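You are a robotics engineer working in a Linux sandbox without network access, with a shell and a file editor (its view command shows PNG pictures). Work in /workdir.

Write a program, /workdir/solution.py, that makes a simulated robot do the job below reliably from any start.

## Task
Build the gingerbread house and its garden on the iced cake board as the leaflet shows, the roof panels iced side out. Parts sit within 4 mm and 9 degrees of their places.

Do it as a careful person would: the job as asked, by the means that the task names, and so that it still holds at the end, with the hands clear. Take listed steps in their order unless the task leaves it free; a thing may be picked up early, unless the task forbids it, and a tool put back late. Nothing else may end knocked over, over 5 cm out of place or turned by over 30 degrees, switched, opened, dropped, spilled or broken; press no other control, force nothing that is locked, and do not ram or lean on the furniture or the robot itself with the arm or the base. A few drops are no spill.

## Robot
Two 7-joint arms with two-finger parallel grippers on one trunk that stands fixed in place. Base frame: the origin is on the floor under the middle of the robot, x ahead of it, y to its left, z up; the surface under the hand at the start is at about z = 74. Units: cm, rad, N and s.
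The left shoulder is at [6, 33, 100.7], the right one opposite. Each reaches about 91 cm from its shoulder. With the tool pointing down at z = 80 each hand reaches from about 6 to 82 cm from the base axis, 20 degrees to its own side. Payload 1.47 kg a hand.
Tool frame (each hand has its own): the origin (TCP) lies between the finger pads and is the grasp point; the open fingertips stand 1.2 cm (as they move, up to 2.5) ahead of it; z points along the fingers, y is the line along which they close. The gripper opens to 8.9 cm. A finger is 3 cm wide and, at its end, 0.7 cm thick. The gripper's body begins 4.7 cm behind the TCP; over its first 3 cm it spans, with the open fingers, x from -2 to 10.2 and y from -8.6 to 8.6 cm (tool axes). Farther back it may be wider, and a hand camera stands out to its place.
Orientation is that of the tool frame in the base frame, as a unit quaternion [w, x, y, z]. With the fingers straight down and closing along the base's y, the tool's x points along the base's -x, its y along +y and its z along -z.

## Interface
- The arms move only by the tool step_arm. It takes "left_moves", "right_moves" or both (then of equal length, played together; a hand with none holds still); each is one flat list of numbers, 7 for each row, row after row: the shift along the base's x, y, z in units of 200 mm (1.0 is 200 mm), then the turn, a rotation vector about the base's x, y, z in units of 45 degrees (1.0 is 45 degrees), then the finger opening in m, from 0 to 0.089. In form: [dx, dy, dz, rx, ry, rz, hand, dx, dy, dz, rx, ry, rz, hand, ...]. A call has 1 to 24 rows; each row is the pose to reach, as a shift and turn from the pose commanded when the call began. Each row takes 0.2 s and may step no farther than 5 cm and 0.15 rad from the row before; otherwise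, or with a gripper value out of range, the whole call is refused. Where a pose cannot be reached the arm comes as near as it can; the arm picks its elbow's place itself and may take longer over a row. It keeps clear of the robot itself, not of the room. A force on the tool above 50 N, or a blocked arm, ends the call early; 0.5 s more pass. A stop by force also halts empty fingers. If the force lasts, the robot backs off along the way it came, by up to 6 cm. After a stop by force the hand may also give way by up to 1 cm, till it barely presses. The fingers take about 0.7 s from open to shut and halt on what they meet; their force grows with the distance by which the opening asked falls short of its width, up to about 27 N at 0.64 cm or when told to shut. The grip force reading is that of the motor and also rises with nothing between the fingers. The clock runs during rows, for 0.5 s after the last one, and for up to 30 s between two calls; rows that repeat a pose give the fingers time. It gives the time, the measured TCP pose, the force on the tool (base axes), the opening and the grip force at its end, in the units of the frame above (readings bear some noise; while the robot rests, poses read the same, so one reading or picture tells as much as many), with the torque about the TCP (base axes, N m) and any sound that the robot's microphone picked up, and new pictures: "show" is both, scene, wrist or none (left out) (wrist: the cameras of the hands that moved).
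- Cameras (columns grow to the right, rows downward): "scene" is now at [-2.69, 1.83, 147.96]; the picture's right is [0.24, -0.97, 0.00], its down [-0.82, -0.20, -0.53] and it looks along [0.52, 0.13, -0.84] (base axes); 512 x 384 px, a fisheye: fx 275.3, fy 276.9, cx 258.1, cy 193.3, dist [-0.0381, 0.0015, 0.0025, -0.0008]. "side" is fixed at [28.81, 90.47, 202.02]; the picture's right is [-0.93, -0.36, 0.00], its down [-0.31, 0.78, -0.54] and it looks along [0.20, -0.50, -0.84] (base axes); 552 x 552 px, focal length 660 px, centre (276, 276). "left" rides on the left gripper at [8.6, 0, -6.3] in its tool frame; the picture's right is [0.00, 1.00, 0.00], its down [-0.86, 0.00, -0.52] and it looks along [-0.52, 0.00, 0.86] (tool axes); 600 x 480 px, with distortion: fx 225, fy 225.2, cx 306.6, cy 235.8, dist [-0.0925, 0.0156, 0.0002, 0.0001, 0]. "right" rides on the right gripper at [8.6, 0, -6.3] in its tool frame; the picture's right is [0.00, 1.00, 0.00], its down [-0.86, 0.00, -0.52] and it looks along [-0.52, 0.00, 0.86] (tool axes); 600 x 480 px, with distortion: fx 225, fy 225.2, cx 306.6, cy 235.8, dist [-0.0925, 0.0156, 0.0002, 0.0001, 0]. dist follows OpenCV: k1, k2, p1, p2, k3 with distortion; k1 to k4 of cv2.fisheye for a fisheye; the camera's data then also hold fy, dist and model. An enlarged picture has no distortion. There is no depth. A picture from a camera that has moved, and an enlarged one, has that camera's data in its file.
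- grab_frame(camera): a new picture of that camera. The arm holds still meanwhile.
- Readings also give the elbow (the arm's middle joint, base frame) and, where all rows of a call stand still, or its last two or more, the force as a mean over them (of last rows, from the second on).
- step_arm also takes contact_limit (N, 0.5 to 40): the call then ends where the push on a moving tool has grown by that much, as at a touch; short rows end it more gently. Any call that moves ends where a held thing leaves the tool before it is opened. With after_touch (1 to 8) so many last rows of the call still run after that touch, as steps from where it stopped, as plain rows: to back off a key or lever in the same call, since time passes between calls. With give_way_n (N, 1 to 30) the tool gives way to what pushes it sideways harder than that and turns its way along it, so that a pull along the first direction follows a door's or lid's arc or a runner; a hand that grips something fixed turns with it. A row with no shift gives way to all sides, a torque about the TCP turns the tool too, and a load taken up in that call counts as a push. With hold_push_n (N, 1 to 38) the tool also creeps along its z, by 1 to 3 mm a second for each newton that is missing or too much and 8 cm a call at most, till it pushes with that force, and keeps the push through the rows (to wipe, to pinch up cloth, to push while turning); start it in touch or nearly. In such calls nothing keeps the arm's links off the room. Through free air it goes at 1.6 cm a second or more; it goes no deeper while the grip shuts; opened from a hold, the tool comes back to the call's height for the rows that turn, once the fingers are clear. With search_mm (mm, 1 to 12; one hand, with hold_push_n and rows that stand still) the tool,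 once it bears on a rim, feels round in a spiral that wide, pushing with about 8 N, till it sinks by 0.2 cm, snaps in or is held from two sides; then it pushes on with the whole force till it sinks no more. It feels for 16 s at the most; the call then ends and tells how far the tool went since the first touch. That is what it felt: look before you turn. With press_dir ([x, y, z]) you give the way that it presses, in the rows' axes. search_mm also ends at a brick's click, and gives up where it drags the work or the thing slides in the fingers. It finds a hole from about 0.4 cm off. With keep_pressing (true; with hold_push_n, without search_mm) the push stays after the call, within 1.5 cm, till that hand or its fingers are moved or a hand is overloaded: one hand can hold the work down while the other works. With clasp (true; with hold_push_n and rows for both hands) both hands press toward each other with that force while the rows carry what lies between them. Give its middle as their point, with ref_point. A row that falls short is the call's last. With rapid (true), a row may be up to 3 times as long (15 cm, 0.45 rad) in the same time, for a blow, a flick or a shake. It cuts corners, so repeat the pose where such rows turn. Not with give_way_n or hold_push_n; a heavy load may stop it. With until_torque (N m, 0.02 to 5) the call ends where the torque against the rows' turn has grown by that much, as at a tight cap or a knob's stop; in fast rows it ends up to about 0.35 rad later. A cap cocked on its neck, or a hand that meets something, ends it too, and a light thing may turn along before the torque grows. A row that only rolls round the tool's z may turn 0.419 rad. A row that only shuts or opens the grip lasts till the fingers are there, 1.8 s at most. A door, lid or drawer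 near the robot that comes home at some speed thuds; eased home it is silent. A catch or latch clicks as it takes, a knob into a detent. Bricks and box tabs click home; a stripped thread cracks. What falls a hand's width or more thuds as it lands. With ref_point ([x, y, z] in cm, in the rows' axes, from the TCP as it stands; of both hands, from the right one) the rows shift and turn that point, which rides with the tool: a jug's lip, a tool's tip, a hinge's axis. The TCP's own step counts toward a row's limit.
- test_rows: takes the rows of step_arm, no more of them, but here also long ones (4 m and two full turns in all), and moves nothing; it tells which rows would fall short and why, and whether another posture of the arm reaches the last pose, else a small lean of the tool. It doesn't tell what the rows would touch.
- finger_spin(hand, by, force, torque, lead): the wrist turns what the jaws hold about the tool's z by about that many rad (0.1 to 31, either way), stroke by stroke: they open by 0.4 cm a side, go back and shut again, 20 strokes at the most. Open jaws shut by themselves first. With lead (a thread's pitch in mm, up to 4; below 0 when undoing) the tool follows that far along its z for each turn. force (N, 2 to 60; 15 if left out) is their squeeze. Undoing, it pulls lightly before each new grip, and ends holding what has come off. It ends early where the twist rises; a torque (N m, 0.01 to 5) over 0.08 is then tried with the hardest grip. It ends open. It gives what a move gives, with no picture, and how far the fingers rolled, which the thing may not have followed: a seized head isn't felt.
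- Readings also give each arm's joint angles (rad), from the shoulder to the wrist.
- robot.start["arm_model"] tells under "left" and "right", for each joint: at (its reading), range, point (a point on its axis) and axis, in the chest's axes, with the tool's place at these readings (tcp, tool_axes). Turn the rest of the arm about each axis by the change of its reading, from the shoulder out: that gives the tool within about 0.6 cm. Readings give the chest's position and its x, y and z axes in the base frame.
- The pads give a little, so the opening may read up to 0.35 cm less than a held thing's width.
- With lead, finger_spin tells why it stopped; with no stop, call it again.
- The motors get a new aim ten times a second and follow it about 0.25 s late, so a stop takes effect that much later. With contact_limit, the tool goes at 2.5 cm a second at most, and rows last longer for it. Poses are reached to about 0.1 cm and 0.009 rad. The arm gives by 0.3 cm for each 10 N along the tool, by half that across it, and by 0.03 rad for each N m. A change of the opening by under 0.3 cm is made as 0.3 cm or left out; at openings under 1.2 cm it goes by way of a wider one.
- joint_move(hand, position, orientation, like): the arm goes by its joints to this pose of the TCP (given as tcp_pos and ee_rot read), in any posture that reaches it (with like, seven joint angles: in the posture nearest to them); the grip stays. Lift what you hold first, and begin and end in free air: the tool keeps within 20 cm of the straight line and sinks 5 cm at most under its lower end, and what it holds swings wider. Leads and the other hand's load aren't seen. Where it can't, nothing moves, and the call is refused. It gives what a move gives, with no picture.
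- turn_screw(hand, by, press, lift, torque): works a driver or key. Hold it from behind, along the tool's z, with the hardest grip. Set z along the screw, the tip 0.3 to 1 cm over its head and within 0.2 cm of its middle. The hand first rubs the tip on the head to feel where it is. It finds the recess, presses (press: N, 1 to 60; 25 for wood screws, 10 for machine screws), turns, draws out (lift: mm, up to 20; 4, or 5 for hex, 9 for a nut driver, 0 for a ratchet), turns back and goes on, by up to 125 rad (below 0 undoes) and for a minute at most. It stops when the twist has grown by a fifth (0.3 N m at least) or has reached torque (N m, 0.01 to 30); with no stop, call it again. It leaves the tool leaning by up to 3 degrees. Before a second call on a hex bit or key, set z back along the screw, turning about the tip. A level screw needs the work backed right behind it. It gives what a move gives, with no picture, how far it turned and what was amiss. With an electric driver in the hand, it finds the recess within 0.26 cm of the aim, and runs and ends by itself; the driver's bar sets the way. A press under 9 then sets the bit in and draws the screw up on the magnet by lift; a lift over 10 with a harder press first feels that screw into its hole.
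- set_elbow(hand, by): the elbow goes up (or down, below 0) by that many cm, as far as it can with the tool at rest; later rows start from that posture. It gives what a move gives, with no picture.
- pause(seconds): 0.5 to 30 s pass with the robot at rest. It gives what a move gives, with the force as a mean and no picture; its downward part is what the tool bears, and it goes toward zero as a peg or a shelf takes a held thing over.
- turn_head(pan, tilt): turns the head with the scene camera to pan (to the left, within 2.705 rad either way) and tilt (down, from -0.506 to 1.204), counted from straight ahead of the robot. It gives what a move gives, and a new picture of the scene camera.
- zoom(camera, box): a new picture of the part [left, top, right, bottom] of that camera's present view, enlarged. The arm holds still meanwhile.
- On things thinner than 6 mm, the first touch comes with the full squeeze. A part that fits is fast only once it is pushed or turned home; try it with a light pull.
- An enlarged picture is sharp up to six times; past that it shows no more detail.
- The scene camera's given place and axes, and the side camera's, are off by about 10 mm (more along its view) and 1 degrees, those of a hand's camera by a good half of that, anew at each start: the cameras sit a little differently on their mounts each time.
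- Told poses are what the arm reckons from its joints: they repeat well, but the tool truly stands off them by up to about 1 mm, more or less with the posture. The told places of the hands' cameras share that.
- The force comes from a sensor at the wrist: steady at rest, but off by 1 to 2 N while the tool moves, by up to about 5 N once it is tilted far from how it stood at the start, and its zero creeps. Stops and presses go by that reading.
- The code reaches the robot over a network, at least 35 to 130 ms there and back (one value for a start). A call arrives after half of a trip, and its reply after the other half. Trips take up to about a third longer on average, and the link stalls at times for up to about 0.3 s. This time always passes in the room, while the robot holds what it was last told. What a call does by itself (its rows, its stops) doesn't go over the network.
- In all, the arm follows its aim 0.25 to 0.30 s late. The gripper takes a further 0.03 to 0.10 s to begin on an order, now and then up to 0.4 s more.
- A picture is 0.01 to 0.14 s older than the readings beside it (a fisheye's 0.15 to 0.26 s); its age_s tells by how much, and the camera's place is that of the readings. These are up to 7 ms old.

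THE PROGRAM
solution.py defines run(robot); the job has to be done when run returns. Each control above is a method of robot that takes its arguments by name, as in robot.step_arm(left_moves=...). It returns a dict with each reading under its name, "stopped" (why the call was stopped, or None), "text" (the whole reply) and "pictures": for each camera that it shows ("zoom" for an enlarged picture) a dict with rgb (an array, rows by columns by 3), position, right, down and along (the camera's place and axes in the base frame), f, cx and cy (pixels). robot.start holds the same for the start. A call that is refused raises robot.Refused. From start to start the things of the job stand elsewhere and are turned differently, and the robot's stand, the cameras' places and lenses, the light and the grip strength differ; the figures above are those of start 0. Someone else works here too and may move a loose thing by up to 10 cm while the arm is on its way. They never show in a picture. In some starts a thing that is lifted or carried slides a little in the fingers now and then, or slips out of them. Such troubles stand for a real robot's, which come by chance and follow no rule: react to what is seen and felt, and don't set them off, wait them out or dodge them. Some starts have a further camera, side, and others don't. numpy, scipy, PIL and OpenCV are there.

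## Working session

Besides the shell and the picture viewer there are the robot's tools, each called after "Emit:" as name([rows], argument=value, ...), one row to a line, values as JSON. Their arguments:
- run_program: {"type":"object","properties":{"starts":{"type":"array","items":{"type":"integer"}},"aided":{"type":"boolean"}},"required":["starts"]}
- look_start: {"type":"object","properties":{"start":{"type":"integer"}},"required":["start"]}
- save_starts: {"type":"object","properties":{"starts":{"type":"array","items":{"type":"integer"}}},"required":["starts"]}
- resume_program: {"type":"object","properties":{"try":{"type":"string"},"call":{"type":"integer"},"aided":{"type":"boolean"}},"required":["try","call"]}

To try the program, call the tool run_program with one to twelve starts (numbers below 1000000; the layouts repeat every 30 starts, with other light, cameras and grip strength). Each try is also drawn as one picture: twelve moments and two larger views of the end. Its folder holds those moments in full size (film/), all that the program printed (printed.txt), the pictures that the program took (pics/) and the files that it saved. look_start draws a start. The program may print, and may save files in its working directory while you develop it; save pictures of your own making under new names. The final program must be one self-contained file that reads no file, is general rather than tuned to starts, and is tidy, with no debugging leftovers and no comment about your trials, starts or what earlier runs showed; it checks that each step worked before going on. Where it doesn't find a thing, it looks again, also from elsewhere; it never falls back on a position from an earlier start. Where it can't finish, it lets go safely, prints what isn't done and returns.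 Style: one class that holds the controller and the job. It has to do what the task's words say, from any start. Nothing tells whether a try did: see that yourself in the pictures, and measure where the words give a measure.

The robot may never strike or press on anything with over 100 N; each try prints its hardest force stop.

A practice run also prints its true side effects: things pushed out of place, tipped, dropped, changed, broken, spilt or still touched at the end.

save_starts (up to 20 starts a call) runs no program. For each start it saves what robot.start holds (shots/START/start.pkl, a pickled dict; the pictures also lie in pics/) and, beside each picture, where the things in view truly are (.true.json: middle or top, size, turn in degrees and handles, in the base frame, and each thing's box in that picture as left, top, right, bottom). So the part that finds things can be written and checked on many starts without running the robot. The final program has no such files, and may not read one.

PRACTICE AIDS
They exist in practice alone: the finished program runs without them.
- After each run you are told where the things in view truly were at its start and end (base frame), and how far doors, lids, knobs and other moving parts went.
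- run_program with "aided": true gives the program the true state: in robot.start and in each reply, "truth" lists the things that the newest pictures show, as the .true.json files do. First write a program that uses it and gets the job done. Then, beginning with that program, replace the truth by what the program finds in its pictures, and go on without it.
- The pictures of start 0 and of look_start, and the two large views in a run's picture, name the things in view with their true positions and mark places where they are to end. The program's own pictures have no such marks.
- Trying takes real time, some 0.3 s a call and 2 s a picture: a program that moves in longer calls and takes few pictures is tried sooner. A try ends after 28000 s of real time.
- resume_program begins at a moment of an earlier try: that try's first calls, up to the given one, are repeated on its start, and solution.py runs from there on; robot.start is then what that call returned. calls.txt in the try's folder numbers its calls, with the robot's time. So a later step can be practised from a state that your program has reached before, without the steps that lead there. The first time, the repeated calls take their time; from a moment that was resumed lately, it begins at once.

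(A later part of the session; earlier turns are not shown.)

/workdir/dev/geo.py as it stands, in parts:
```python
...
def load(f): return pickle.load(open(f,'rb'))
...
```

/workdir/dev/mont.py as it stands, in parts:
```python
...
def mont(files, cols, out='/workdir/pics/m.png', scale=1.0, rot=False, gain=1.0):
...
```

```bash
cd /workdir; cat dev/fitboard.py; cat dev/cal0.py; cat dev/top.py; cat dev/mont.py; cat dev/p7.py
```

```text
import sys, pickle, glob, eng
from eng import *
def rail(x,y,L,yaw,w,z0,h,c):
    return prism([(-w/2,z0),(w/2,z0),(w/2,z0+h-c),(w/2-c,z0+h),(-w/2+c,z0+h),(-w/2,z0+h-c)],L,frame(x,y,0,yaw))
P0=dict(z0=1.5,hw=0.58,ht=0.58,hm=0.58,hf=0.58,hr=0.27,w=0.38,g=0.79,c=0.06,wx=4.5,wy=4.5,wl=5.5,we=10.12,tx=11.0,ty=4.5,tl=5.31,tg=1.5,mx=7.0,my=-4.5,ml=3.5,fx=9.2,fy=-9.2,fl=7.11,rx=2.1,ry1=-4.3,ry2=-8.9,ri=0.985,ro=1.365,ew=1.5)
def board(P):
    p=Record(**P); S=[]; o=(p.g+p.w)/2
    R=lambda x,y,L,yaw,h: S.append(rail(x,y,L,yaw,p.w,p.z0,h,p.c))
    for s in (-1,1):
        for t in (-1,1):
            R(s*p.wx+t*o,p.wy,p.wl,0,p.hw); R(s*p.wx,p.wy+t*(p.we+p.w)/2,p.ew,90,p.hw)
            for u in (-1,1): R(s*p.tx+t*o,p.ty+u*(p.tl+p.tg)/4,(p.tl-p.tg)/2,0,p.ht)
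            R(s*p.tx,p.ty+t*(p.tl+p.w)/2,p.ew,90,p.ht)
            R(s*p.mx,p.my+t*o,p.ml,90,p.hm); R(s*p.mx+t*(p.ml+p.w)/2,p.my,p.ew,0,p.hm)
            R(s*p.fx,p.fy+t*o,p.fl,90,p.hf); R(s*p.fx+t*(p.fl+p.w)/2,p.fy,p.ew,0,p.hf)
        for y in (p.ry1,p.ry2):
            z,h,c=p.z0,p.hr,p.c
            S.append(lathe([(p.ri,z),(p.ro,z),(p.ro,z+h-c),(p.ro-c,z+h),(p.ri+c,z+h),(p.ri,z+h-c)],frame(s*p.rx,y),n=16,closed=True))
    return S
def V(P): return np.vstack([v for v,f in board(P)])
def fit(views,P,free,x0,reaches,prior_z=0.03):
    P=dict(P); x=np.array(list(x0)+[P[k] for k in free],float); xs=x.copy()
    def cam(x,v): return inv(v.told@six(x[4:10]))@frame(*x[:4])
    V0=V(P); J=np.array([(V({**P,k:P[k]+1e-3})-V0)/1e-3 for k in free]).reshape(len(free),*V0.shape)
    for reach in reaches:
        P.update(zip(free,x[10:])); M=mesh(*board(P)); obs=[]
        for v in views:
            T=cam(x,v); a,b,s,n=contour(v,M,T)
            c=apply(T,M.verts[a]*(1-s)+M.verts[b]*s); pix=project(v,c)
            near,own=render(v,[(M,T)])
            h,w=own.shape
            ok=(pix>6).all(1)&(pix<(w-7,h-7)).all(1)&(sample(own,pix+2*n,0)<0)&(sample(own,pix+3.5*n,0)<0)&(sample(own,pix-2*n,0)==0)
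            sh,st=find_edges(v,v.logs@np.float32(HUE['blue']),pix,n,max(2,int(reach*v.f/np.median(c[:,2]))))
            ok&=st>0.12
            obs.append((v,a[ok],b[ok],s[ok],n[ok],(pix+sh[:,None]*n)[ok]))
        def res(x,split=False):
            W=V0+np.tensordot(x[10:]-xs[10:],J,1) if free else V0
            r=[np.sum((project(v,apply(cam(x,v),W[a]*(1-s)+W[b]*s))-e)*n,1) for v,a,b,s,n,e in obs]
            if split: return r
            return np.concatenate(r)
        x=solve(res,x,(xs,np.array([9,9,prior_z,9,3,3,3,3,3,3]+[0.3]*len(free))),max(0.7,reach*5))
        r=res(x,True)
    print(reach,np.round(x[:10],3),[round(float(np.median(abs(q))),2) for q in r],sum(map(len,r)))
    P.update(zip(free,x[10:]))
    return x,P,obs,cam
from fitboard import *
import eng
np.set_printoptions(linewidth=200,suppress=True)
L=lambda pat:[mkview(pickle.load(open(f,'rb'))) for f in sorted(glob.glob(pat))]
he={}
for off in (0,-0.5):
  eng.OFF=off
  for h,pat in (('left','../runs/008_start0/cal_left*.pkl'),('right','../runs/009_start0/cal_right*.pkl')):
    views=L(pat)
    x,P,obs,cam=fit(views,P0,[],[51.1,14.6,74,170,0,0,0,0,0,0],[1.0,0.7,0.4,0.2,0.1],prior_z=3)
    he[h]=x[4:10]
    M=np.array([inv(toolpose(v.state,h))@v.told for v in views]); print(np.round(M.mean(0)[:3],4).tolist(), M.std(0)[:3,3])
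pickle.dump(he,open('he0.pkl','wb'))
import pickle, numpy as np, cv2
from mont import mont
def fish(p,P):
    c=(P-p['position'])@np.array([p['right'],p['down'],p['along']]).T
    r=np.hypot(c[...,0],c[...,1]); th=np.arctan2(r,c[...,2]); k=p['dist']
    d=th*(1+k[0]*th**2+k[1]*th**4+k[2]*th**6+k[3]*th**8)/np.maximum(r,1e-9)
    return np.stack([p['f']*c[...,0]*d+p['cx'],p['fy']*c[...,1]*d+p['cy']],-1)
ims=[]
for s in range(10):
    d=pickle.load(open(f'../shots/{s}/start.pkl','rb')); p=d['pictures']['scene']
    S=3.4; X,Y=np.meshgrid(np.arange(110,10,-1/S),np.arange(85,-75,-1/S),indexing='ij')
    uv=fish(p,np.stack([X,Y,0*X+74.5],-1)).astype(np.float32)
    im=cv2.remap(p['rgb'][:,:,::-1].copy(),uv[...,0],uv[...,1],cv2.INTER_CUBIC)
    for y in (33,-33): cv2.circle(im,(int((85-y)*S),int((110-6)*S)),int(67*S),(0,255,255),1)
    for x in range(20,110,10): cv2.putText(im,f'-{x}',(0,int((110-x)*S)+4),0,.35,(0,0,255),1)
    for y in range(-60,81,20): cv2.putText(im,f'|{y}',(int((85-y)*S)-1,10),0,.35,(0,0,255),1)
    ims.append(im)
mont(ims[:9],3)
import sys, cv2, numpy as np
def mont(files, cols, out='/workdir/pics/m.png', scale=1.0, rot=False, gain=1.0):
    ims=[cv2.imread(f) if isinstance(f,str) else f for f in files]
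    if rot: ims=[cv2.rotate(i,cv2.ROTATE_180) for i in ims]
    h=max(i.shape[0] for i in ims); w=max(i.shape[1] for i in ims)
    rows=(len(ims)+cols-1)//cols
    M=np.zeros((rows*h,cols*w,3),np.uint8)
    for k,i in enumerate(ims):
        M[(k//cols)*h:(k//cols)*h+i.shape[0],(k%cols)*w:(k%cols)*w+i.shape[1]]=i
    if scale!=1: M=cv2.resize(M,None,fx=scale,fy=scale,interpolation=cv2.INTER_AREA if scale<1 else cv2.INTER_CUBIC)
    if gain!=1: M=np.clip(M*gain,0,255).astype(np.uint8)
    cv2.imwrite(out,M)
if __name__=='__main__':
    import argparse
    a=argparse.ArgumentParser(); a.add_argument('files',nargs='+'); a.add_argument('-c',type=int,default=2); a.add_argument('-s',type=float,default=1); a.add_argument('-r',action='store_true'); a.add_argument('-g',type=float,default=1); a.add_argument('-o',default='/workdir/pics/m.png')
    a=a.parse_args(); mont(a.files,a.c,a.o,a.s,a.r,a.g)
import time
def run(robot):
    x = X(robot); t0=time.time()
    print('wall',time.strftime('%H:%M:%S'))
    def show(r): print(round(time.time()-t0,1), r['t'], r['left_tcp_pos'], r['left_ee_rot'], r['left_contact_force'])
    x.move('left',[45,20,98],T(90),hold=0); show(x.last)
    for k in range(3):
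        r=robot.pause(seconds=0.5); show(r)
    r=robot.zoom(camera='left',box=[200,100,400,260]); show(r); print(r['pictures']['zoom']['position'])
    x.last=r
    x.move('left',[45,20,93],T(90),hold=0,step=1.5); show(x.last)
    r=robot.zoom(camera='left',box=[200,100,400,260]); show(r); print(r['pictures']['zoom']['position'])
    r=robot.zoom(camera='scene',box=[200,100,400,260]); show(r)
    for k in range(2):
        r=robot.pause(seconds=0.5); show(r)
    r=robot.pause(seconds=10); show(r)
    print('wall',time.strftime('%H:%M:%S'))
```

View /workdir/start0/pics/000_scene.png

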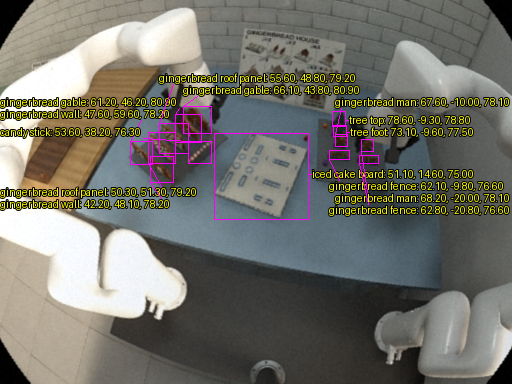

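```bash
cd /workdir/dev; python top.py; cat ../shots/0/pics/*scene*.true.json | head -c 4000; ls ../shots/0/pics ../runs/004_start0 ../runs/009_start0
```

```text
{"time_s": 0.0, "things": [{"name": "iced cake board", "centre": [51.1, 14.6, 75.0], "size": [29.0, 22.4, 2.1], "yaw": 170.0, "tilt": 0, "foot_top_z": [74.0, 76.1], "box": [214, 133, 308, 219]}, {"name": "gingerbread wall", "centre": [47.6, 59.6, 78.2], "size": [10.0, 0.7, 6.4], "yaw": -115.0, "tilt": 0, "foot_top_z": [75.0, 81.4], "box": [130, 141, 152, 164]}, {"name": "gingerbread gable", "centre": [61.2, 46.2, 80.9], "size": [14.4, 0.7, 11.8], "yaw": -115.0, "tilt": 0, "foot_top_z": [75.0, 86.8], "box": [175, 114, 201, 142]}, {"name": "gingerbread roof panel", "centre": [50.3, 51.3, 79.2], "size": [11.5, 0.7, 8.4], "yaw": -115.0, "tilt": 0, "foot_top_z": [75.0, 83.4], "box": [148, 132, 175, 163]}, {"name": "tree foot", "centre": [73.1, -9.6, 77.5], "size": [5.2, 0.7, 5.0], "yaw": -86.0, "tilt": 0, "foot_top_z": [75.0, 80.0], "box": [333, 125, 346, 136]}, {"name": "tree top", "centre": [78.6, -9.3, 78.8], "size": [5.2, 0.7, 7.6], "yaw": -86.0, "tilt": 0, "foot_top_z": [75.0, 82.6], "box": [332, 111, 345, 126]}, {"name": "gingerbread man", "centre": [67.6, -10.0, 78.1], "size": [4.6, 0.7, 6.2], "yaw": -86.0, "tilt": 0, "foot_top_z": [75.0, 81.1], "box": [335, 134, 347, 146]}, {"name": "gingerbread fence", "centre": [62.1, -9.8, 76.6], "size": [7.0, 0.7, 3.3], "yaw": -86.0, "tilt": 0, "foot_top_z": [75.0, 78.3], "box": [329, 150, 349, 159]}, {"name": "gingerbread wall", "centre": [42.2, 48.1, 78.2], "size": [10.0, 0.7, 6.4], "yaw": -115.0, "tilt": 0, "foot_top_z": [75.0, 81.4], "box": [150, 156, 173, 182]}, {"name": "gingerbread gable", "centre": [66.1, 43.8, 80.9], "size": [14.4, 0.7, 11.8], "yaw": -115.0, "tilt":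 0, "foot_top_z": [75.0, 86.8], "box": [183, 106, 211, 133]}, {"name": "gingerbread roof panel", "centre": [55.6, 48.8, 79.2], "size": [11.5, 0.7, 8.4], "yaw": -115.0, "tilt": 0, "foot_top_z": [75.0, 83.4], "box": [159, 123, 188, 153]}, {"name": "tree foot", "centre": [73.7, -19.6, 77.5], "size": [5.2, 0.7, 5.0], "yaw": -86.0, "tilt": 0, "foot_top_z": [75.0, 80.0]}, {"name": "tree top", "centre": [79.2, -19.3, 78.8], "size": [5.2, 0.7, 7.6], "yaw": -86.0, "tilt": 0, "foot_top_z": [75.0, 82.6]}, {"name": "gingerbread man", "centre": [68.2, -20.0, 78.1], "size": [4.6, 0.7, 6.2], "yaw": -86.0, "tilt": 0, "foot_top_z": [75.0, 81.1], "box": [361, 139, 373, 151]}, {"name": "gingerbread fence", "centre": [62.8, -20.8, 76.6], "size": [7.0, 0.7, 3.3], "yaw": -86.0, "tilt": 0, "foot_top_z": [75.0, 78.3], "box": [359, 155, 378, 163]}, {"name": "candy stick", "centre": [53.6, 38.2, 76.3], "size": [11.0, 1.1, 1.1], "yaw": -25.0, "tilt": 9, "foot_top_z": [75.7, 77.0], "box": [188, 141, 211, 163]}]}../runs/004_start0:
b0.pkl
b0.png
b1.pkl
b1.png
b2.pkl
b2.png
bz0.pkl
bz0.png
bz0_0.pkl
bz0_0.png
bz0_1.pkl
bz0_1.png
bz0_2.pkl
bz0_2.png
bz0_3.pkl
bz0_3.png
bz1.pkl
bz1.png
bz1_0.pkl
bz1_0.png
bz1_1.pkl
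bz1_1.png
bz1_2.pkl
bz1_2.png
bz1_3.pkl
bz1_3.png
bz2.pkl
bz2.png
bz2_0.pkl
bz2_0.png
bz2_1.pkl
bz2_1.png
bz2_2.pkl
bz2_2.png
bz2_3.pkl
bz2_3.png
calls.txt
film
film.png
g0.pkl
g0.png
g1.pkl
g1.png
gable0.pkl
gable0.png
gable1.pkl
gable1.png
gar0.pkl
gar0.png
gar1.pkl
gar1.png
gar2.pkl
gar2.png
gar3.pkl
gar3.png
pics
printed.txt
r0.pkl
r0.png
r1.pkl
r1.png
rack1.pkl
rack1.png
roof0.pkl
roof0.png
solution.py
stick0.pkl
stick0.png
stick1.pkl
stick1.png
wall0.pkl
wall0.png

../runs/009_start0:
cal_right0.pkl
cal_right0.png
cal_right1.pkl
cal_right1.png
cal_right2.pkl
cal_right2.png
cal_right3.pkl
cal_right3.png
cal_right4.pkl
cal_right4.png
cal_right5.pkl
cal_right5.png
cal_right6.pkl
cal_right6.png
cal_right7.pkl
cal_right7.png
calls.txt
fence_a.pkl
fence_a.png
fence_b.pkl
fence_b.png
fence_own.pkl
fence_own.png
fence_pre.pkl
fence_pre.png
film
film.png
foot_a.pkl
foot_a.png
foot_b.pkl
foot_b.png
foot_own.pkl
foot_own.png
foot_pre.pkl
foot_pre.png
gable_a.pkl
gable_a.png
gable_b.pkl
gable_b.png
gable_own.pkl
gable_own.png
gable_pre.pkl
gable_pre.png
man_a.pkl
man_a.png
man_b.pkl
man_b.png
man_own.pkl
man_own.png
man_pre.pkl
man_pre.png
pics
printed.txt
roof_a.pkl
roof_a.png
roof_b.pkl
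roof_b.png
roof_own.pkl
roof_own.png
roof_pre.pkl
roof_pre.png
solution.py
wall_a.pkl
wall_a.png
wall_b.pkl
wall_b.png
wall_own.pkl
wall_own.png
wall_pre.pkl
wall_pre.png

../shots/0/pics:
000_left.json
000_left.png
000_left.true.json
000_right.json
000_right.png
000_right.true.json
000_scene.json
000_scene.png
000_scene.true.json
000_side.json
000_side.png
000_side.true.json
```

View /workdir/pics/m.png

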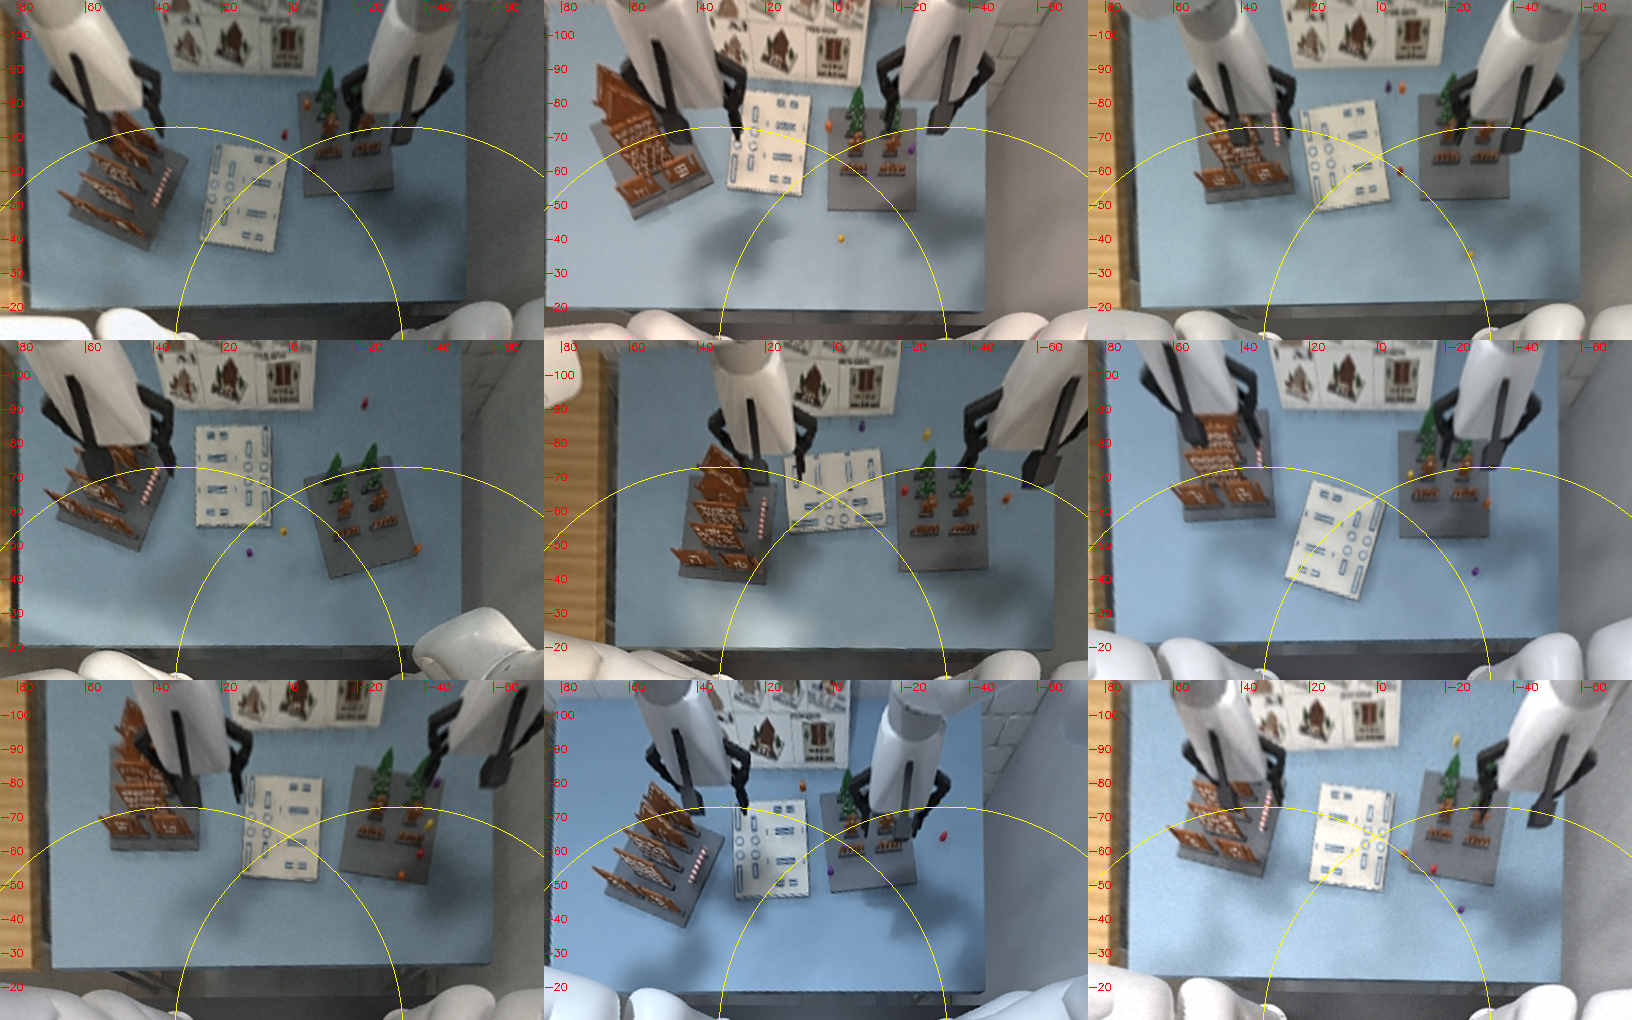

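```bash
cd /workdir/runs/004_start0; python ../../dev/mont.py r0.png r1.png rack1.png g0.png g1.png gar0.png gar1.png stick0.png stick1.png -c 3 -r -o /workdir/pics/m2.png
```

```text
(no output)
```

View /workdir/pics/m2.png

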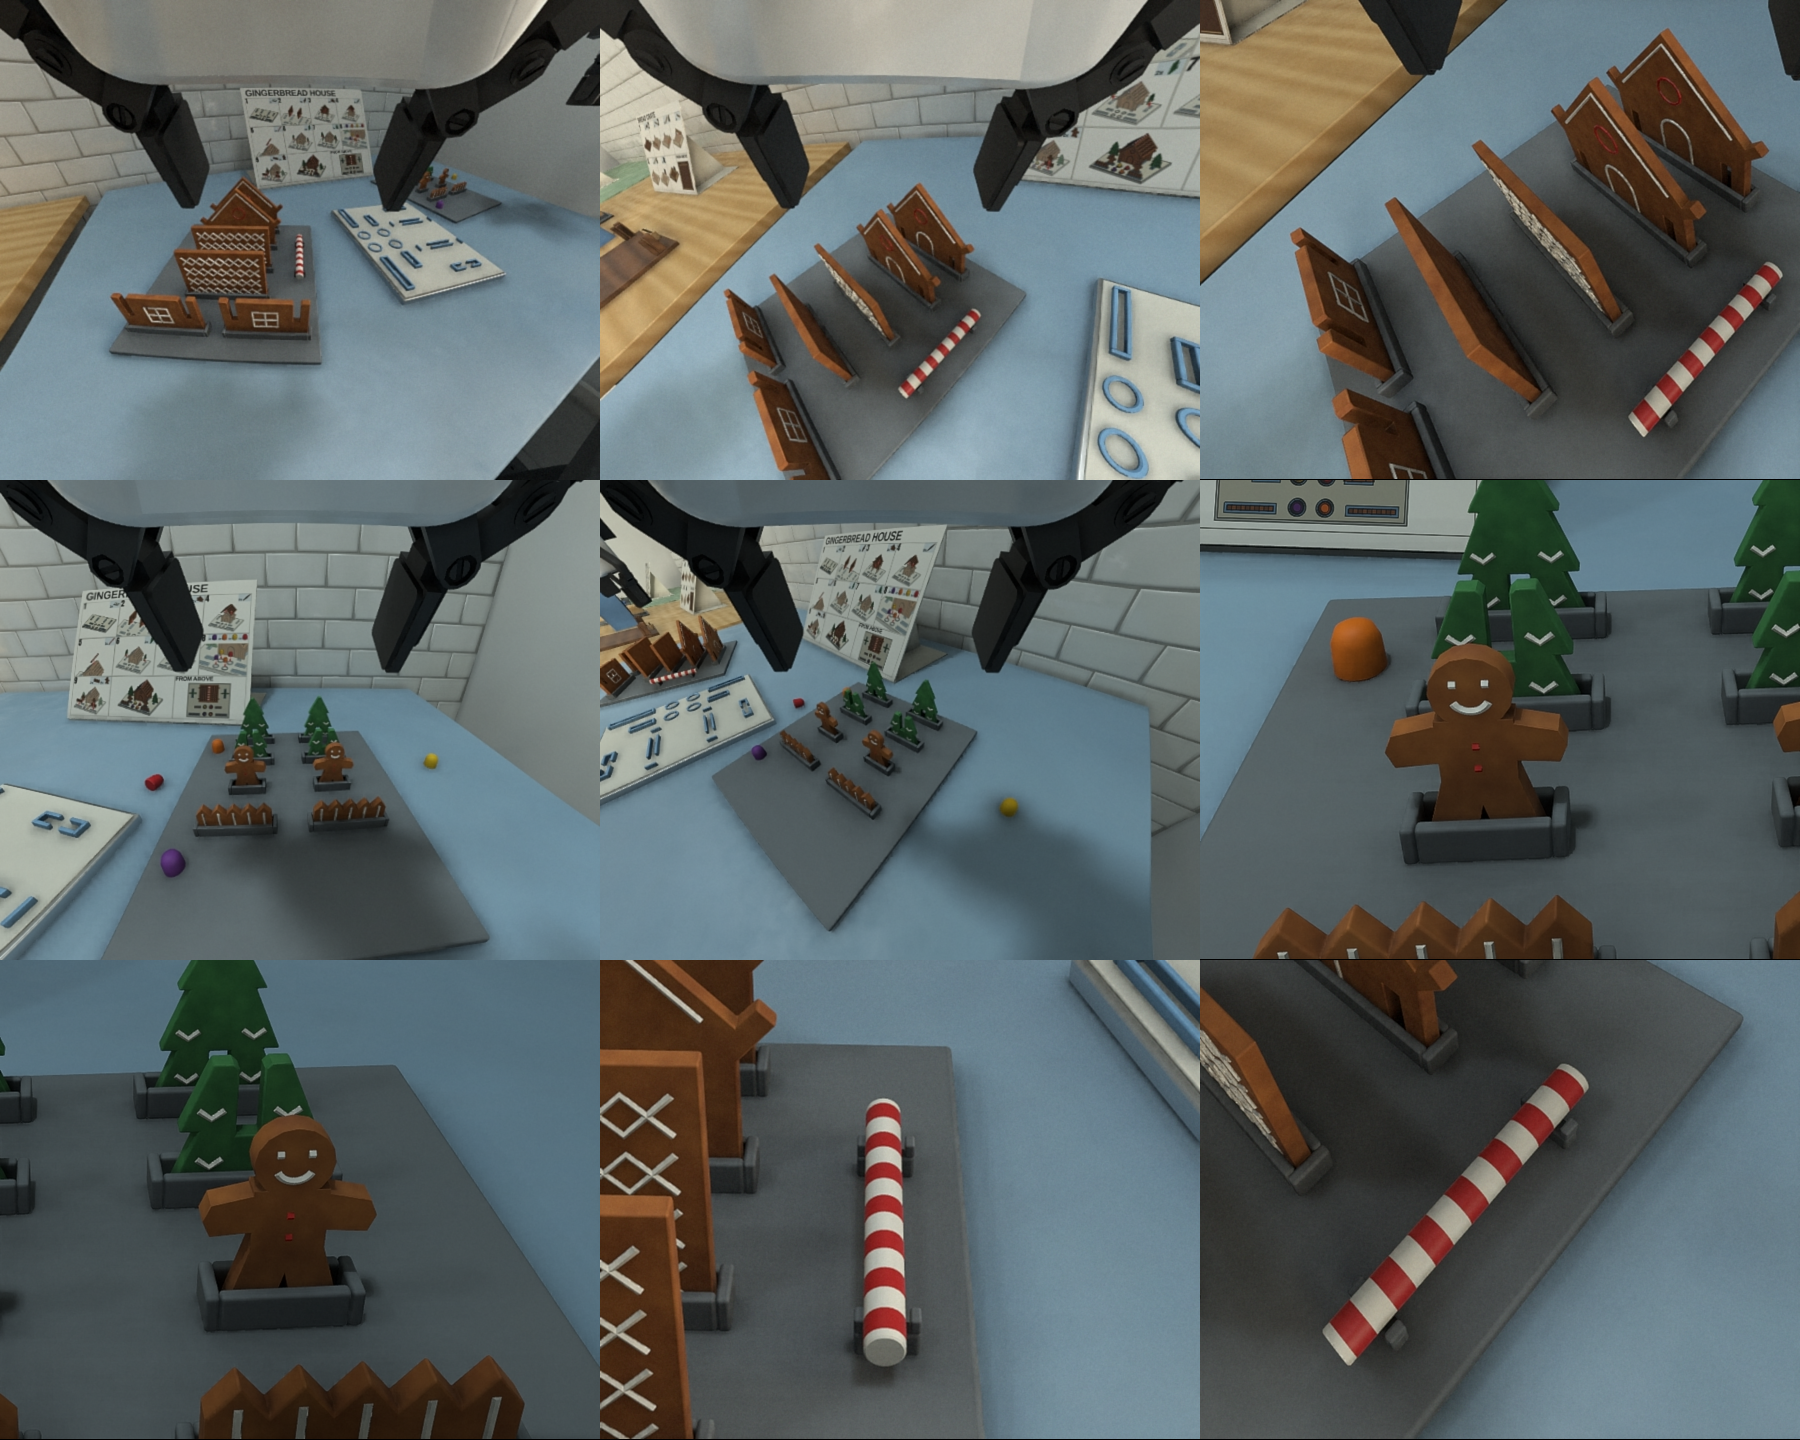

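```bash
cd /workdir/runs/004_start0; python -c "
import cv2,numpy as np
ims=[]
for f,(x,y) in (('g0',(155,301)),('g0',(173,383)),('g0',(431,280)),('g0',(218,266)),('g1',(198,223)),('g1',(409,326)),('g1',(158,272))):
    im=cv2.rotate(cv2.imread(f+'.png'),cv2.ROTATE_180)
    ims.append(cv2.resize(im[y-25:y+25,x-25:x+25],None,fx=6,fy=6,interpolation=cv2.INTER_CUBIC))
import sys; sys.path.insert(0,'/workdir/dev')
from mont import mont
mont(ims+['gar2.png','gar3.png'][:0],4,gain=1.5)
"; python ../../dev/mont.py gar2.png gar3.png -r -o /workdir/pics/m2.png; tail -n 30 printed.txt | cut -c1-200; cat ../../shots/0/pics/000_right.true.json | head -c 1500
```

```text
left at [51.1  14.54 95.22] err [ 0.01 -0.06 -0.03] 0.007 F [-0.3, 0.4, 0.1] o 8.87 0.1 q [1.049, 0.464, -0.887, 1.621, 0.403, 1.564, -3.063]
left at [47.63 20.92 93.23] err [0.01 0.02 0.01] 0.008 F [0.4, 0.4, 0.3] o 8.87 0.0 q [-1.337, 0.801, 1.695, 2.15, -0.485, 1.171, -2.642]
left at [42.47  9.86 91.52] err [-0.02 -0.03 -0.  ] 0.0053 F [-0.5, -0.5, -0.4] o 8.87 0.1 q [-1.086, 0.122, 1.822, 2.234, -0.497, 1.054, -2.07]
left at [ 39.97  40.07 103.  ] err [-0.03  0.07  0.  ] 0.006 F [0.1, -0.1, 0.1] o 8.87 0.0 q [-1.824, 1.136, 2.222, 2.206, -0.82, 1.761, -2.971]
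left at [35.99 47.66 97.34] err [ 2.25 -4.39  3.24] 0.226 F [0.2, -0.4, 0.3] o 8.87 0.0 q [-1.957, 2.053, 2.334, 2.541, -1.26, 1.991, -3.056]
left at [ 45.04  45.06 108.02] err [0.04 0.06 0.02] 0.0038 F [-0.1, 0.0, -0.1] o 8.87 0.0 q [-1.466, 1.312, 2.265, 1.847, -1.059, 2.124, -2.957]
left at [54.92 40.15 94.77] err [-0.02 -0.02 -0.03] 0.0033 F [-0.7, -0.3, -0.2] o 8.87 0.1 q [-1.306, 1.232, 1.883, 2.037, -1.426, 1.792, -2.004]
right at [ 58.31 -15.01  93.33] err [ 0.07 -0.01 -0.04] 0.0068 F [0.0, 0.2, 0.2] o 8.87 0.1 q [1.332, 0.096, -0.993, 2.295, -0.387, 0.284, -2.431]
right at [ 54.95 -25.03 103.06] err [-0.05 -0.03  0.06] 0.0049 F [-0.2, 0.1, 0.2] o 8.87 0.0 q [1.159, 0.105, -1.045, 1.794, 0.093, 1.293, -3.051]
right at [ 63.51 -27.52  95.61] err [-4.14  1.3   3.48] 0.3721 F [-0.2, 0.0, 0.2] o 8.87 0.1 q [-0.963, 1.634, 2.037, 1.758, -1.517, 1.735, -3.063]
{"time_s": 0.0, "things": [{"name": "iced cake board", "centre": [51.1, 14.6, 75.0], "size": [29.0, 22.4, 2.1], "yaw": 170.0, "tilt": 0, "foot_top_z": [74.0, 76.1], "box": [387, 106, 587, 289]}, {"name": "gingerbread wall", "centre": [47.6, 59.6, 78.2], "size": [10.0, 0.7, 6.4], "yaw": -115.0, "tilt": 0, "foot_top_z": [75.0, 81.4]}, {"name": "gingerbread gable", "centre": [61.2, 46.2, 80.9], "size": [14.4, 0.7, 11.8], "yaw": -115.0, "tilt": 0, "foot_top_z": [75.0, 86.8], "box": [582, 254, 615, 277]}, {"name": "gingerbread roof panel", "centre": [50.3, 51.3, 79.2], "size": [11.5, 0.7, 8.4], "yaw": -115.0, "tilt": 0, "foot_top_z": [75.0, 83.4]}, {"name": "tree foot", "centre": [73.1, -9.6, 77.5], "size": [5.2, 0.7, 5.0], "yaw": -86.0, "tilt": 0, "foot_top_z": [75.0, 80.0], "box": [322, 310, 344, 328]}, {"name": "tree top", "centre": [78.6, -9.3, 78.8], "size": [5.2, 0.7, 7.6], "yaw": -86.0, "tilt": 0, "foot_top_z":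 [75.0, 82.6], "box": [322, 326, 343, 356]}, {"name": "gingerbread man", "centre": [67.6, -10.0, 78.1], "size": [4.6, 0.7, 6.2], "yaw": -86.0, "tilt": 0, "foot_top_z": [75.0, 81.1], "box": [322, 291, 346, 314]}, {"name": "gingerbread fence", "centre": [62.1, -9.8, 76.6], "size": [7.0, 0.7, 3.3], "yaw": -86.0, "tilt": 0, "foot_top_z": [75.0, 78.3], "box": [317, 269, 355, 281]}, {"name": "gingerbread wall", "centre": [42.2, 48.1, 78.2], "size": [10.0, 0.7, 6.4], "yaw": -115.0, "tilt": 0, "foot_top_z": [75.0, 81.4]}, {"name": "gingerbread gable", "centre": [66.1, 43.8, 8
```

View /workdir/pics/m.png

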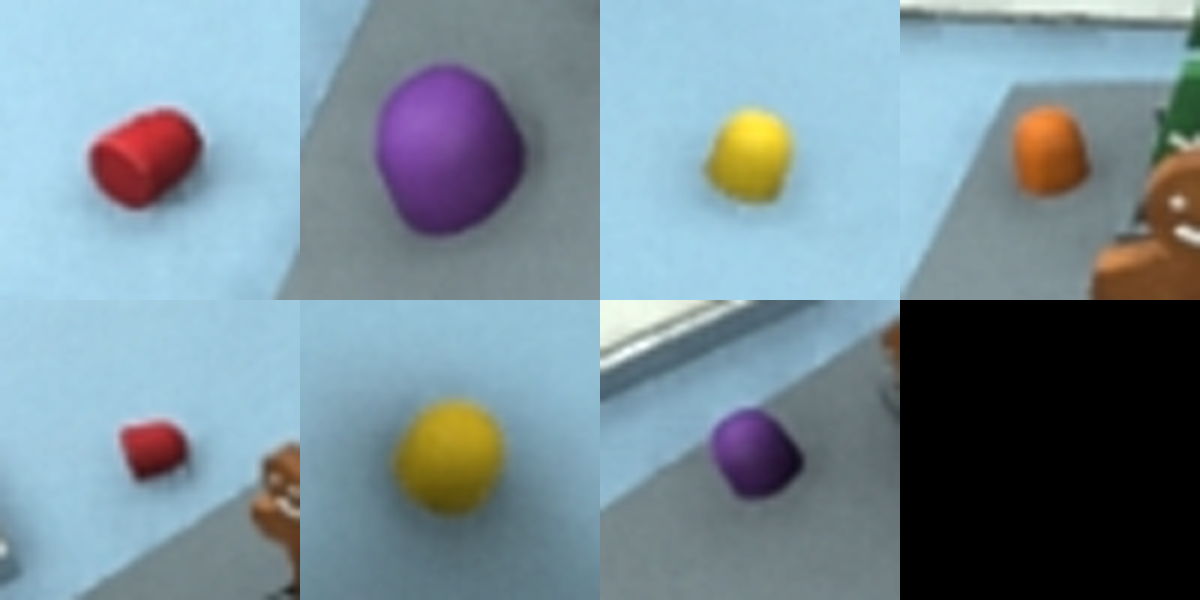

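View /workdir/pics/m2.png

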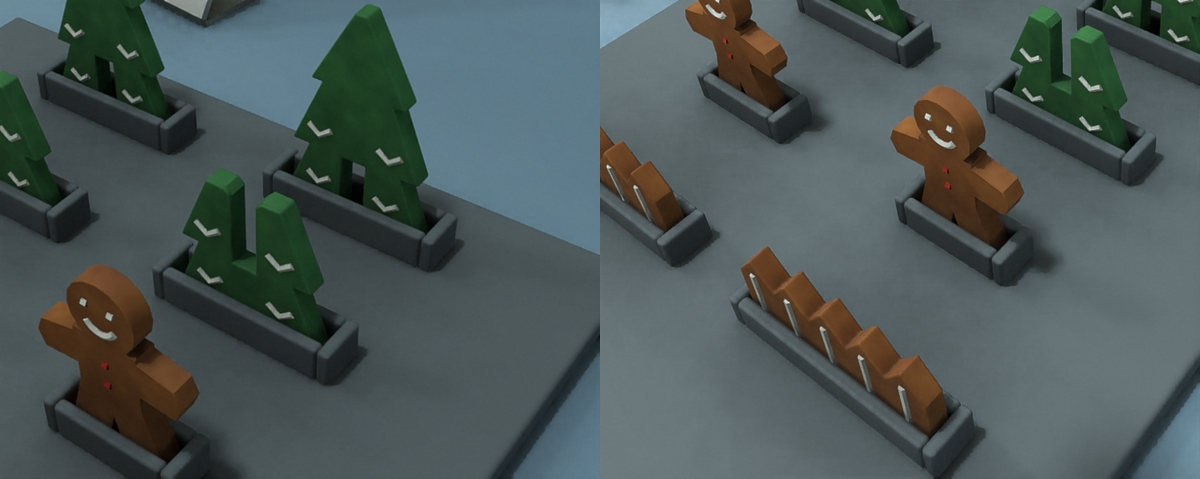

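```bash
cd /workdir; python -c "
import pickle,numpy as np
d=pickle.load(open('shots/0/start.pkl','rb'))
for h in ('left','right'):
    m=d['arm_model'][h]
    print(h)
    for k,v in m.items():
        if isinstance(v,list) and isinstance(v[0],dict):
            for j in v: print('  ',j)
        else: print(' ',k,v)
for s in range(10):
    d=pickle.load(open(f'shots/{s}/start.pkl','rb'))
    print(s,d['left_tcp_pos'],d['left_joint angles'],d['right_tcp_pos'],d['right_joint angles'],d['chest position'],d['chest axes'][0])
"; grep -h " at " runs/008_start0/printed.txt runs/009_start0/printed.txt | cut -c1-220 | head -40
```

```text
left
  at [1.23831, -0.60371, -0.90862, 2.15548, -0.47106, 1.40621, -2.63231]
  range [[-3.05433, 3.05433], [-2.02458, 2.05949], [-3.05433, 3.05433], [-0.05236, 3.15905], [-3.05433, 3.05433], [-1.65806, 3.10669], [-3.05433, 3.05433]]
  point [[6.0, 33.0, 0.0], [6.0, 33.0, 0.0], [0.57, 48.72, 24.12], [5.35, 47.56, 25.95], [37.56, 33.63, 27.17], [37.56, 33.63, 27.17], [44.2, 29.92, 17.47]]
  axis [[0.0, 0.0, -1.0], [0.9452, 0.3264, 0.0], [0.1853, -0.5366, -0.8233], [0.3692, 0.8144, -0.4477], [-0.8617, 0.4804, 0.1634], [0.487, 0.8734, 0.0], [-0.0004, 0.0002, 1.0]]
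  slides [False, False, False, False, False, False, False]
  tcp [44.21, 29.92, 2.49]
  tool_axes [[-1.0, -0.0006, -0.0004], [-0.0006, 1.0, -0.0002], [0.0004, -0.0002, -1.0]]
right
  at [1.45438, -0.33475, -0.88785, 2.09335, -0.26913, 1.27444, -2.46737]
  range [[-3.05433, 3.05433], [-2.02458, 2.05949], [-3.05433, 3.05433], [-0.05236, 3.15905], [-3.05433, 3.05433], [-1.65806, 3.10669], [-3.05433, 3.05433]]
  point [[6.0, -33.0, 0.0], [6.0, -33.0, 0.0], [4.88, -42.56, 27.67], [9.29, -39.93, 28.76], [37.86, -19.7, 25.92], [37.86, -19.7, 25.92], [43.79, -14.94, 16.22]]
  axis [[0.0, 0.0, 1.0], [-0.9932, 0.1161, 0.0], [-0.0381, -0.3263, 0.9445], [-0.5418, 0.801, 0.2548], [0.7467, 0.5979, -0.2916], [-0.6249, 0.7807, 0.0005], [0.0, 0.0006, -1.0]]
  slides [False, False, False, False, False, False, False]
  tcp [43.79, -14.94, 1.24]
  tool_axes [[-1.0, -0.0009, 0.0], [-0.0009, 1.0, 0.0006], [0.0, 0.0006, -1.0]]
0 [44.2, 29.94, 103.19] [1.237, -0.604, -0.909, 2.155, -0.471, 1.407, -2.632] [43.8, -14.94, 101.95] [1.454, -0.335, -0.888, 2.093, -0.269, 1.274, -2.468] [-0.01, 0.01, 100.7] [1.0, 0.0004, 0.0]
1 [40.36, 22.66, 106.64] [0.639, -0.426, -0.276, 2.15, -0.113, 1.405, -2.737] [44.47, -12.93, 104.56] [0.967, -0.173, -0.447, 1.983, -0.077, 1.316, -2.595] [0.02, 0.0, 100.7] [1.0, 0.0, 0.0]
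2 [45.8, 21.09, 101.37] [1.346, -0.37, -0.92, 2.117, -0.307, 1.269, -2.592] [41.92, -19.73, 103.72] [1.401, -0.539, -0.836, 2.152, -0.4, 1.384, -2.423] [-0.01, 0.01, 100.7] [1.0, 0.0004, 0.0]
3 [39.32, 24.43, 108.76] [0.613, -0.473, -0.274, 2.126, -0.124, 1.475, -2.761] [36.88, -58.52, 107.84] [-0.873, -0.267, 0.155, 1.995, 0.04, 1.412, 2.414] [-0.01, -0.0, 100.72] [1.0, 0.0004, 0.0]
4 [45.06, 10.46, 101.83] [0.476, -0.089, 0.045, 1.993, 0.005, 1.239, -2.621] [38.08, -26.3, 108.71] [1.293, -0.77, -0.705, 2.143, -0.471, 1.627, -2.426] [-0.01, 0.01, 100.69] [1.0, 0.0004, 0.0]
5 [47.65, 25.0, 101.85] [1.34, -0.37, -1.002, 2.075, -0.323, 1.286, -2.679] [45.89, -19.07, 99.85] [1.649, -0.49, -1.124, 2.117, -0.459, 1.281, -2.424] [-0.01, 0.0, 100.7] [1.0, 0.0004, 0.0]
6 [44.57, 12.65, 105.25] [0.716, -0.152, -0.211, 1.957, -0.033, 1.333, -2.627] [47.49, -30.21, 104.48] [1.152, -0.389, -0.918, 2.033, -0.311, 1.363, -2.803] [0.01, 0.01, 100.68] [1.0, 0.0004, 0.0]
7 [48.54, 22.38, 100.17] [1.644, -0.456, -1.208, 2.059, -0.443, 1.281, -2.534] [44.93, -11.2, 99.27] [0.506, -0.094, 0.003, 2.07, 0.002, 1.166, -2.63] [0.0, -0.02, 100.69] [1.0, 0.0, 0.0]
8 [47.42, 24.52, 101.14] [1.546, -0.517, -1.122, 2.082, -0.48, 1.333, -2.538] [40.45, -22.52, 107.09] [1.349, -0.63, -0.768, 2.114, -0.421, 1.518, -2.428] [-0.02, 0.01, 100.7] [1.0, 0.0004, 0.0]
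9 [43.87, 14.66, 101.66] [0.698, -0.195, -0.227, 2.1, -0.047, 1.232, -2.651] [41.84, -19.78, 107.83] [1.41, -0.534, -0.803, 2.037, -0.377, 1.497, -2.431] [0.01, 0.01, 100.7] [1.0, 0.0004, 0.0]
left at [48.54 13.07 94.52] err [ 0.04 -0.03  0.02] 0.0026 F [0.0, 0.1, 0.0] o 8.87 0.1 q [1.435, 0.042, -1.007, 2.08, 0.038, 1.038, -2.211]
left at [52.08 11.78 94.46] err [-0.05 -0.   -0.04] 0.0022 F [-0.1, 0.1, 0.1] o 8.87 0.0 q [1.477, 0.325, -1.155, 1.918, 0.332, 1.114, -1.031]
left at [52.18 11.78 87.54] err [ 0.05 -0.    0.04] 0.009 F [-0.1, -0.1, -0.1] o 8.87 0.1 q [1.398, 0.433, -1.058, 2.012, 0.466, 0.955, -1.117]
left at [54.   15.1  94.49] err [-0.05 -0.02 -0.01] 0.005 F [0.0, -0.1, 0.0] o 8.87 0.0 q [1.531, 0.559, -1.395, 1.883, 0.593, 1.211, 0.11]
left at [47.25 14.03 94.48] err [ 0.01  0.11 -0.02] 0.007 F [-0.3, -0.3, -0.2] o 8.87 0.0 q [2.283, 0.716, -1.88, 2.375, 0.691, 0.81, 0.154]
left at [51.39 17.51 94.54] err [ 0.03 -0.08  0.04] 0.003 F [-0.2, -0.2, 0.1] o 8.87 0.0 q [1.67, 0.773, -1.653, 1.983, 0.798, 1.337, 1.232]
left at [ 54.04  15.13 102.52] err [-0.01  0.01  0.02] 0.0036 F [0.0, -0.1, 0.1] o 8.87 0.1 q [1.541, 0.461, -1.443, 1.714, 0.466, 1.388, 0.194]
left at [55.15  7.58 94.43] err [ 0.   -0.01 -0.07] 0.0073 F [-0.4, 0.0, -0.1] o 8.87 0.0 q [1.175, 0.691, -0.939, 1.395, 0.365, 1.518, -0.796]
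left at [ 39.94  40.   105.02] err [-0.06  0.    0.02] 0.0069 F [0.0, -0.2, 0.1] o 8.87 0.0 q [1.115, -0.906, -0.867, 2.187, -0.644, 1.623, -1.126]
right at [45.47  9.12 94.47] err [-0.03  0.02 -0.03] 0.0041 F [-0.3, 0.2, -0.1] o 8.87 0.1 q [1.407, 0.475, -0.733, 1.604, 0.337, 1.192, -3.06]
right at [47.84  8.17 94.61] err [-1.29  0.39  0.11] 0.556 F [-0.4, 0.2, 0.1] o 8.87 0.1 q [-0.045, 1.487, 1.977, 1.463, -1.527, 1.979, -3.06]
right at [47.7   8.27 94.53] err [-1.43  0.49  7.03] 0.5545 F [-0.2, 0.2, -0.1] o 8.87 0.0 q [-0.04, 1.485, 1.974, 1.459, -1.525, 1.979, -3.06]
right at [47.7   8.27 94.52] err [-3.35 -2.85  0.02] 1.9507 F [-0.3, 0.2, -0.1] o 8.87 0.0 q [-0.04, 1.485, 1.974, 1.459, -1.525, 1.979, -3.06]
right at [47.7   8.27 94.52] err [ 3.46 -1.65  0.02] 1.9717 F [-0.4, 0.3, -0.1] o 8.87 0.0 q [-0.04, 1.485, 1.974, 1.459, -1.525, 1.979, -3.06]
right at [48.32 13.62 94.44] err [-0.04  0.03 -0.06] 0.0065 F [-0.3, 0.0, -0.1] o 8.87 0.0 q [0.141, 1.422, 1.904, 1.227, -1.545, 1.93, -0.082]
right at [ 51.05  11.08 102.56] err [-0.   -0.04  0.06] 0.0045 F [-0.2, 0.0, -0.2] o 8.87 0.2 q [0.199, 1.25, 1.906, 0.977, -1.475, 2.018, 1.077]
right at [52.18  3.56 94.48] err [ 0.03 -0.03 -0.02] 0.0061 F [-0.1, 0.0, 0.0] o 8.87 0.0 q [-0.257, 1.587, 2.018, 1.497, -1.408, 1.836, 2.346]
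right at [ 39.98 -19.95 104.97] err [-0.02  0.05 -0.03] 0.0049 F [-0.3, 0.1, -0.2] o 8.87 0.1 q [-0.883, 1.438, 2.318, 2.063, -1.037, 2.133, 2.962]
right at [49.99 -3.05 99.99] err [-0.01 -0.05 -0.01] 0.0 F [-0.2, 0.0, 0.2] o 8.87 0.1 q [-0.408, 1.253, 1.918, 1.611, -1.223, 1.887, 2.887]
right at [ 49.99  -2.95 100.  ] err [-0.01  0.05  0.  ] 0.0063 F [-0.2, 0.0, 0.0] o 8.87 0.1 q [-0.354, 1.36, 2.007, 1.595, -1.323, 1.993, 1.342]
right at [ 50.01  -3.1  100.  ] err [ 0.01 -0.1   0.  ] 0.0069 F [-0.4, 0.2, 0.1] o 8.87 0.1 q [-0.401, 1.257, 1.92, 1.604, -1.227, 1.897, 2.882]
left at [ 49.98  18.99 103.07] err [-0.02 -0.01  0.07] 0.0089 F [0.1, -0.1, 0.1] o 8.87 0.0 q [1.176, -0.084, -0.836, 1.92, -0.065, 1.283, 0.367]
left at [ 50.01  18.99 102.95] err [ 0.01 -0.01 -0.05] 0.0072 F [1.4, 0.7, 1.1] o 8.87 0.1 q [0.878, -0.054, -0.993, 2.147, 1.004, 1.36, 1.052]
right at [ 50.01  -3.1  100.  ] err [ 0.   -0.02  0.01] 0.0 F [-0.2, 0.3, -0.2] o 8.87 0.0 q [-0.401, 1.257, 1.92, 1.604, -1.225, 1.895, 2.882]
right at [ 49.99  -2.98 100.01] err [-0.02  0.12  0.01] 0.0 F [-0.2, 0.1, -0.2] o 5.0 0.2 q [-0.398, 1.255, 1.918, 1.602, -1.225, 1.895, 2.882]
right at [ 49.99  -2.98 100.02] err [0.   0.   0.01] 0.0 F [-0.2, 0.1, -0.2] o 2.99 0.0 q [-0.398, 1.255, 1.918, 1.602, -1.225, 1.895, 2.882]
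right at [ 49.99  -2.98 100.02] err [0. 0. 0.] 0.0 F [-0.3, 0.2, -0.3] o 1.6 0.0 q [-0.398, 1.255, 1.918, 1.602, -1.225, 1.895, 2.882]
right at [ 49.99  -2.98 100.02] err [0. 0. 0.] 0.0 F [-0.3, 0.1, -0.3] o 0.82 0.1 q [-0.398, 1.255, 1.918, 1.602, -1.225, 1.895, 2.882]
right at [ 49.99  -2.98 100.02] err [0. 0. 0.] 0.0 F [-0.3, 0.1, -0.3] o 0.0 21.4 q [-0.398, 1.255, 1.918, 1.602, -1.225, 1.895, 2.882]
right at [50.02 -3.04 99.99] err [ 0.02 -0.04 -0.01] 0.0 F [-0.3, 0.0, -0.1] o 0.0 22.1 q [-0.361, 1.354, 2.004, 1.602, -1.319, 1.986, 1.342]
right at [ 50.02  -3.04 100.  ] err [ 0.02 -0.04  0.  ] 0.002 F [-0.4, 0.1, -0.1] o 0.0 22.4 q [-0.361, 1.354, 2.004, 1.602, -1.319, 1.986, 1.344]
left at [ 50.05  19.   103.05] err [0.05 0.   0.05] 0.006 F [0.1, -0.2, 0.1] o 8.87 0.0 q [1.178, -0.089, -0.838, 1.925, -0.07, 1.274, 0.367]
left at [ 49.9   18.97 102.97] err [-0.1  -0.03 -0.03] 0.0073 F [1.2, 0.6, 1.0] o 8.87 0.0 q [0.948, -0.056, -1.065, 2.149, 1.009, 1.368, 1.051]
right at [ 50.02  -3.04 100.  ] err [ 0.01 -0.01  0.01] 0.0 F [-0.2, 0.3, -0.1] o 8.87 0.0 q [-0.361, 1.354, 2.004, 1.602, -1.319, 1.984, 1.342]
right at [50.02 -3.04 99.99] err [ 0.    0.   -0.01] 0.0 F [-0.3, 0.2, -0.2] o 1.56 0.0 q [-0.361, 1.354, 2.004, 1.602, -1.319, 1.984, 1.342]
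left at [ 50.07  25.07 103.02] err [0.07 0.07 0.02] 0.0061 F [0.0, 0.0, 0.2] o 8.87 0.1 q [1.129, -0.178, -0.881, 1.979, -0.147, 1.274, 0.644]
left at [ 39.98  39.95 105.  ] err [-0.02 -0.05  0.  ] 0.0045 F [-0.2, -0.1, -0.1] o 8.87 0.1 q [0.688, -0.62, -0.67, 2.222, -0.372, 1.435, -1.405]
right at [45.46 12.14 94.42] err [-0.04  0.04 -0.08] 0.004 F [-0.2, 0.1, 0.1] o 8.87 0.0 q [1.424, 0.585, -0.773, 1.475, 0.419, 1.257, -2.016]
right at [49.12 13.39 94.6 ] err [-0.01 -0.03  0.1 ] 0.006 F [-0.2, 0.1, 0.1] o 8.87 0.1 q [1.398, 0.801, -0.953, 1.239, 0.632, 1.405, -0.717]
right at [49.15 13.37 87.49] err [ 0.02 -0.05 -0.01] 0.0022 F [-0.1, 0.2, 0.2] o 8.87 0.1 q [1.428, 0.867, -0.93, 1.365, 0.696, 1.253, -0.766]
```

```bash
cd /workdir; ls shots/*/pics/*side.png; python dev/mont.py shots/1/pics/000_scene.png shots/7/pics/000_scene.png shots/3/pics/000_scene.png $(ls shots/*/pics/000_side.png | head -3) -c 3
```

```text
shots/0/pics/000_side.png
shots/1/pics/000_side.png
shots/2/pics/000_side.png
shots/3/pics/000_side.png
shots/4/pics/000_side.png
shots/5/pics/000_side.png
shots/6/pics/000_side.png
shots/7/pics/000_side.png
shots/8/pics/000_side.png
shots/9/pics/000_side.png
```

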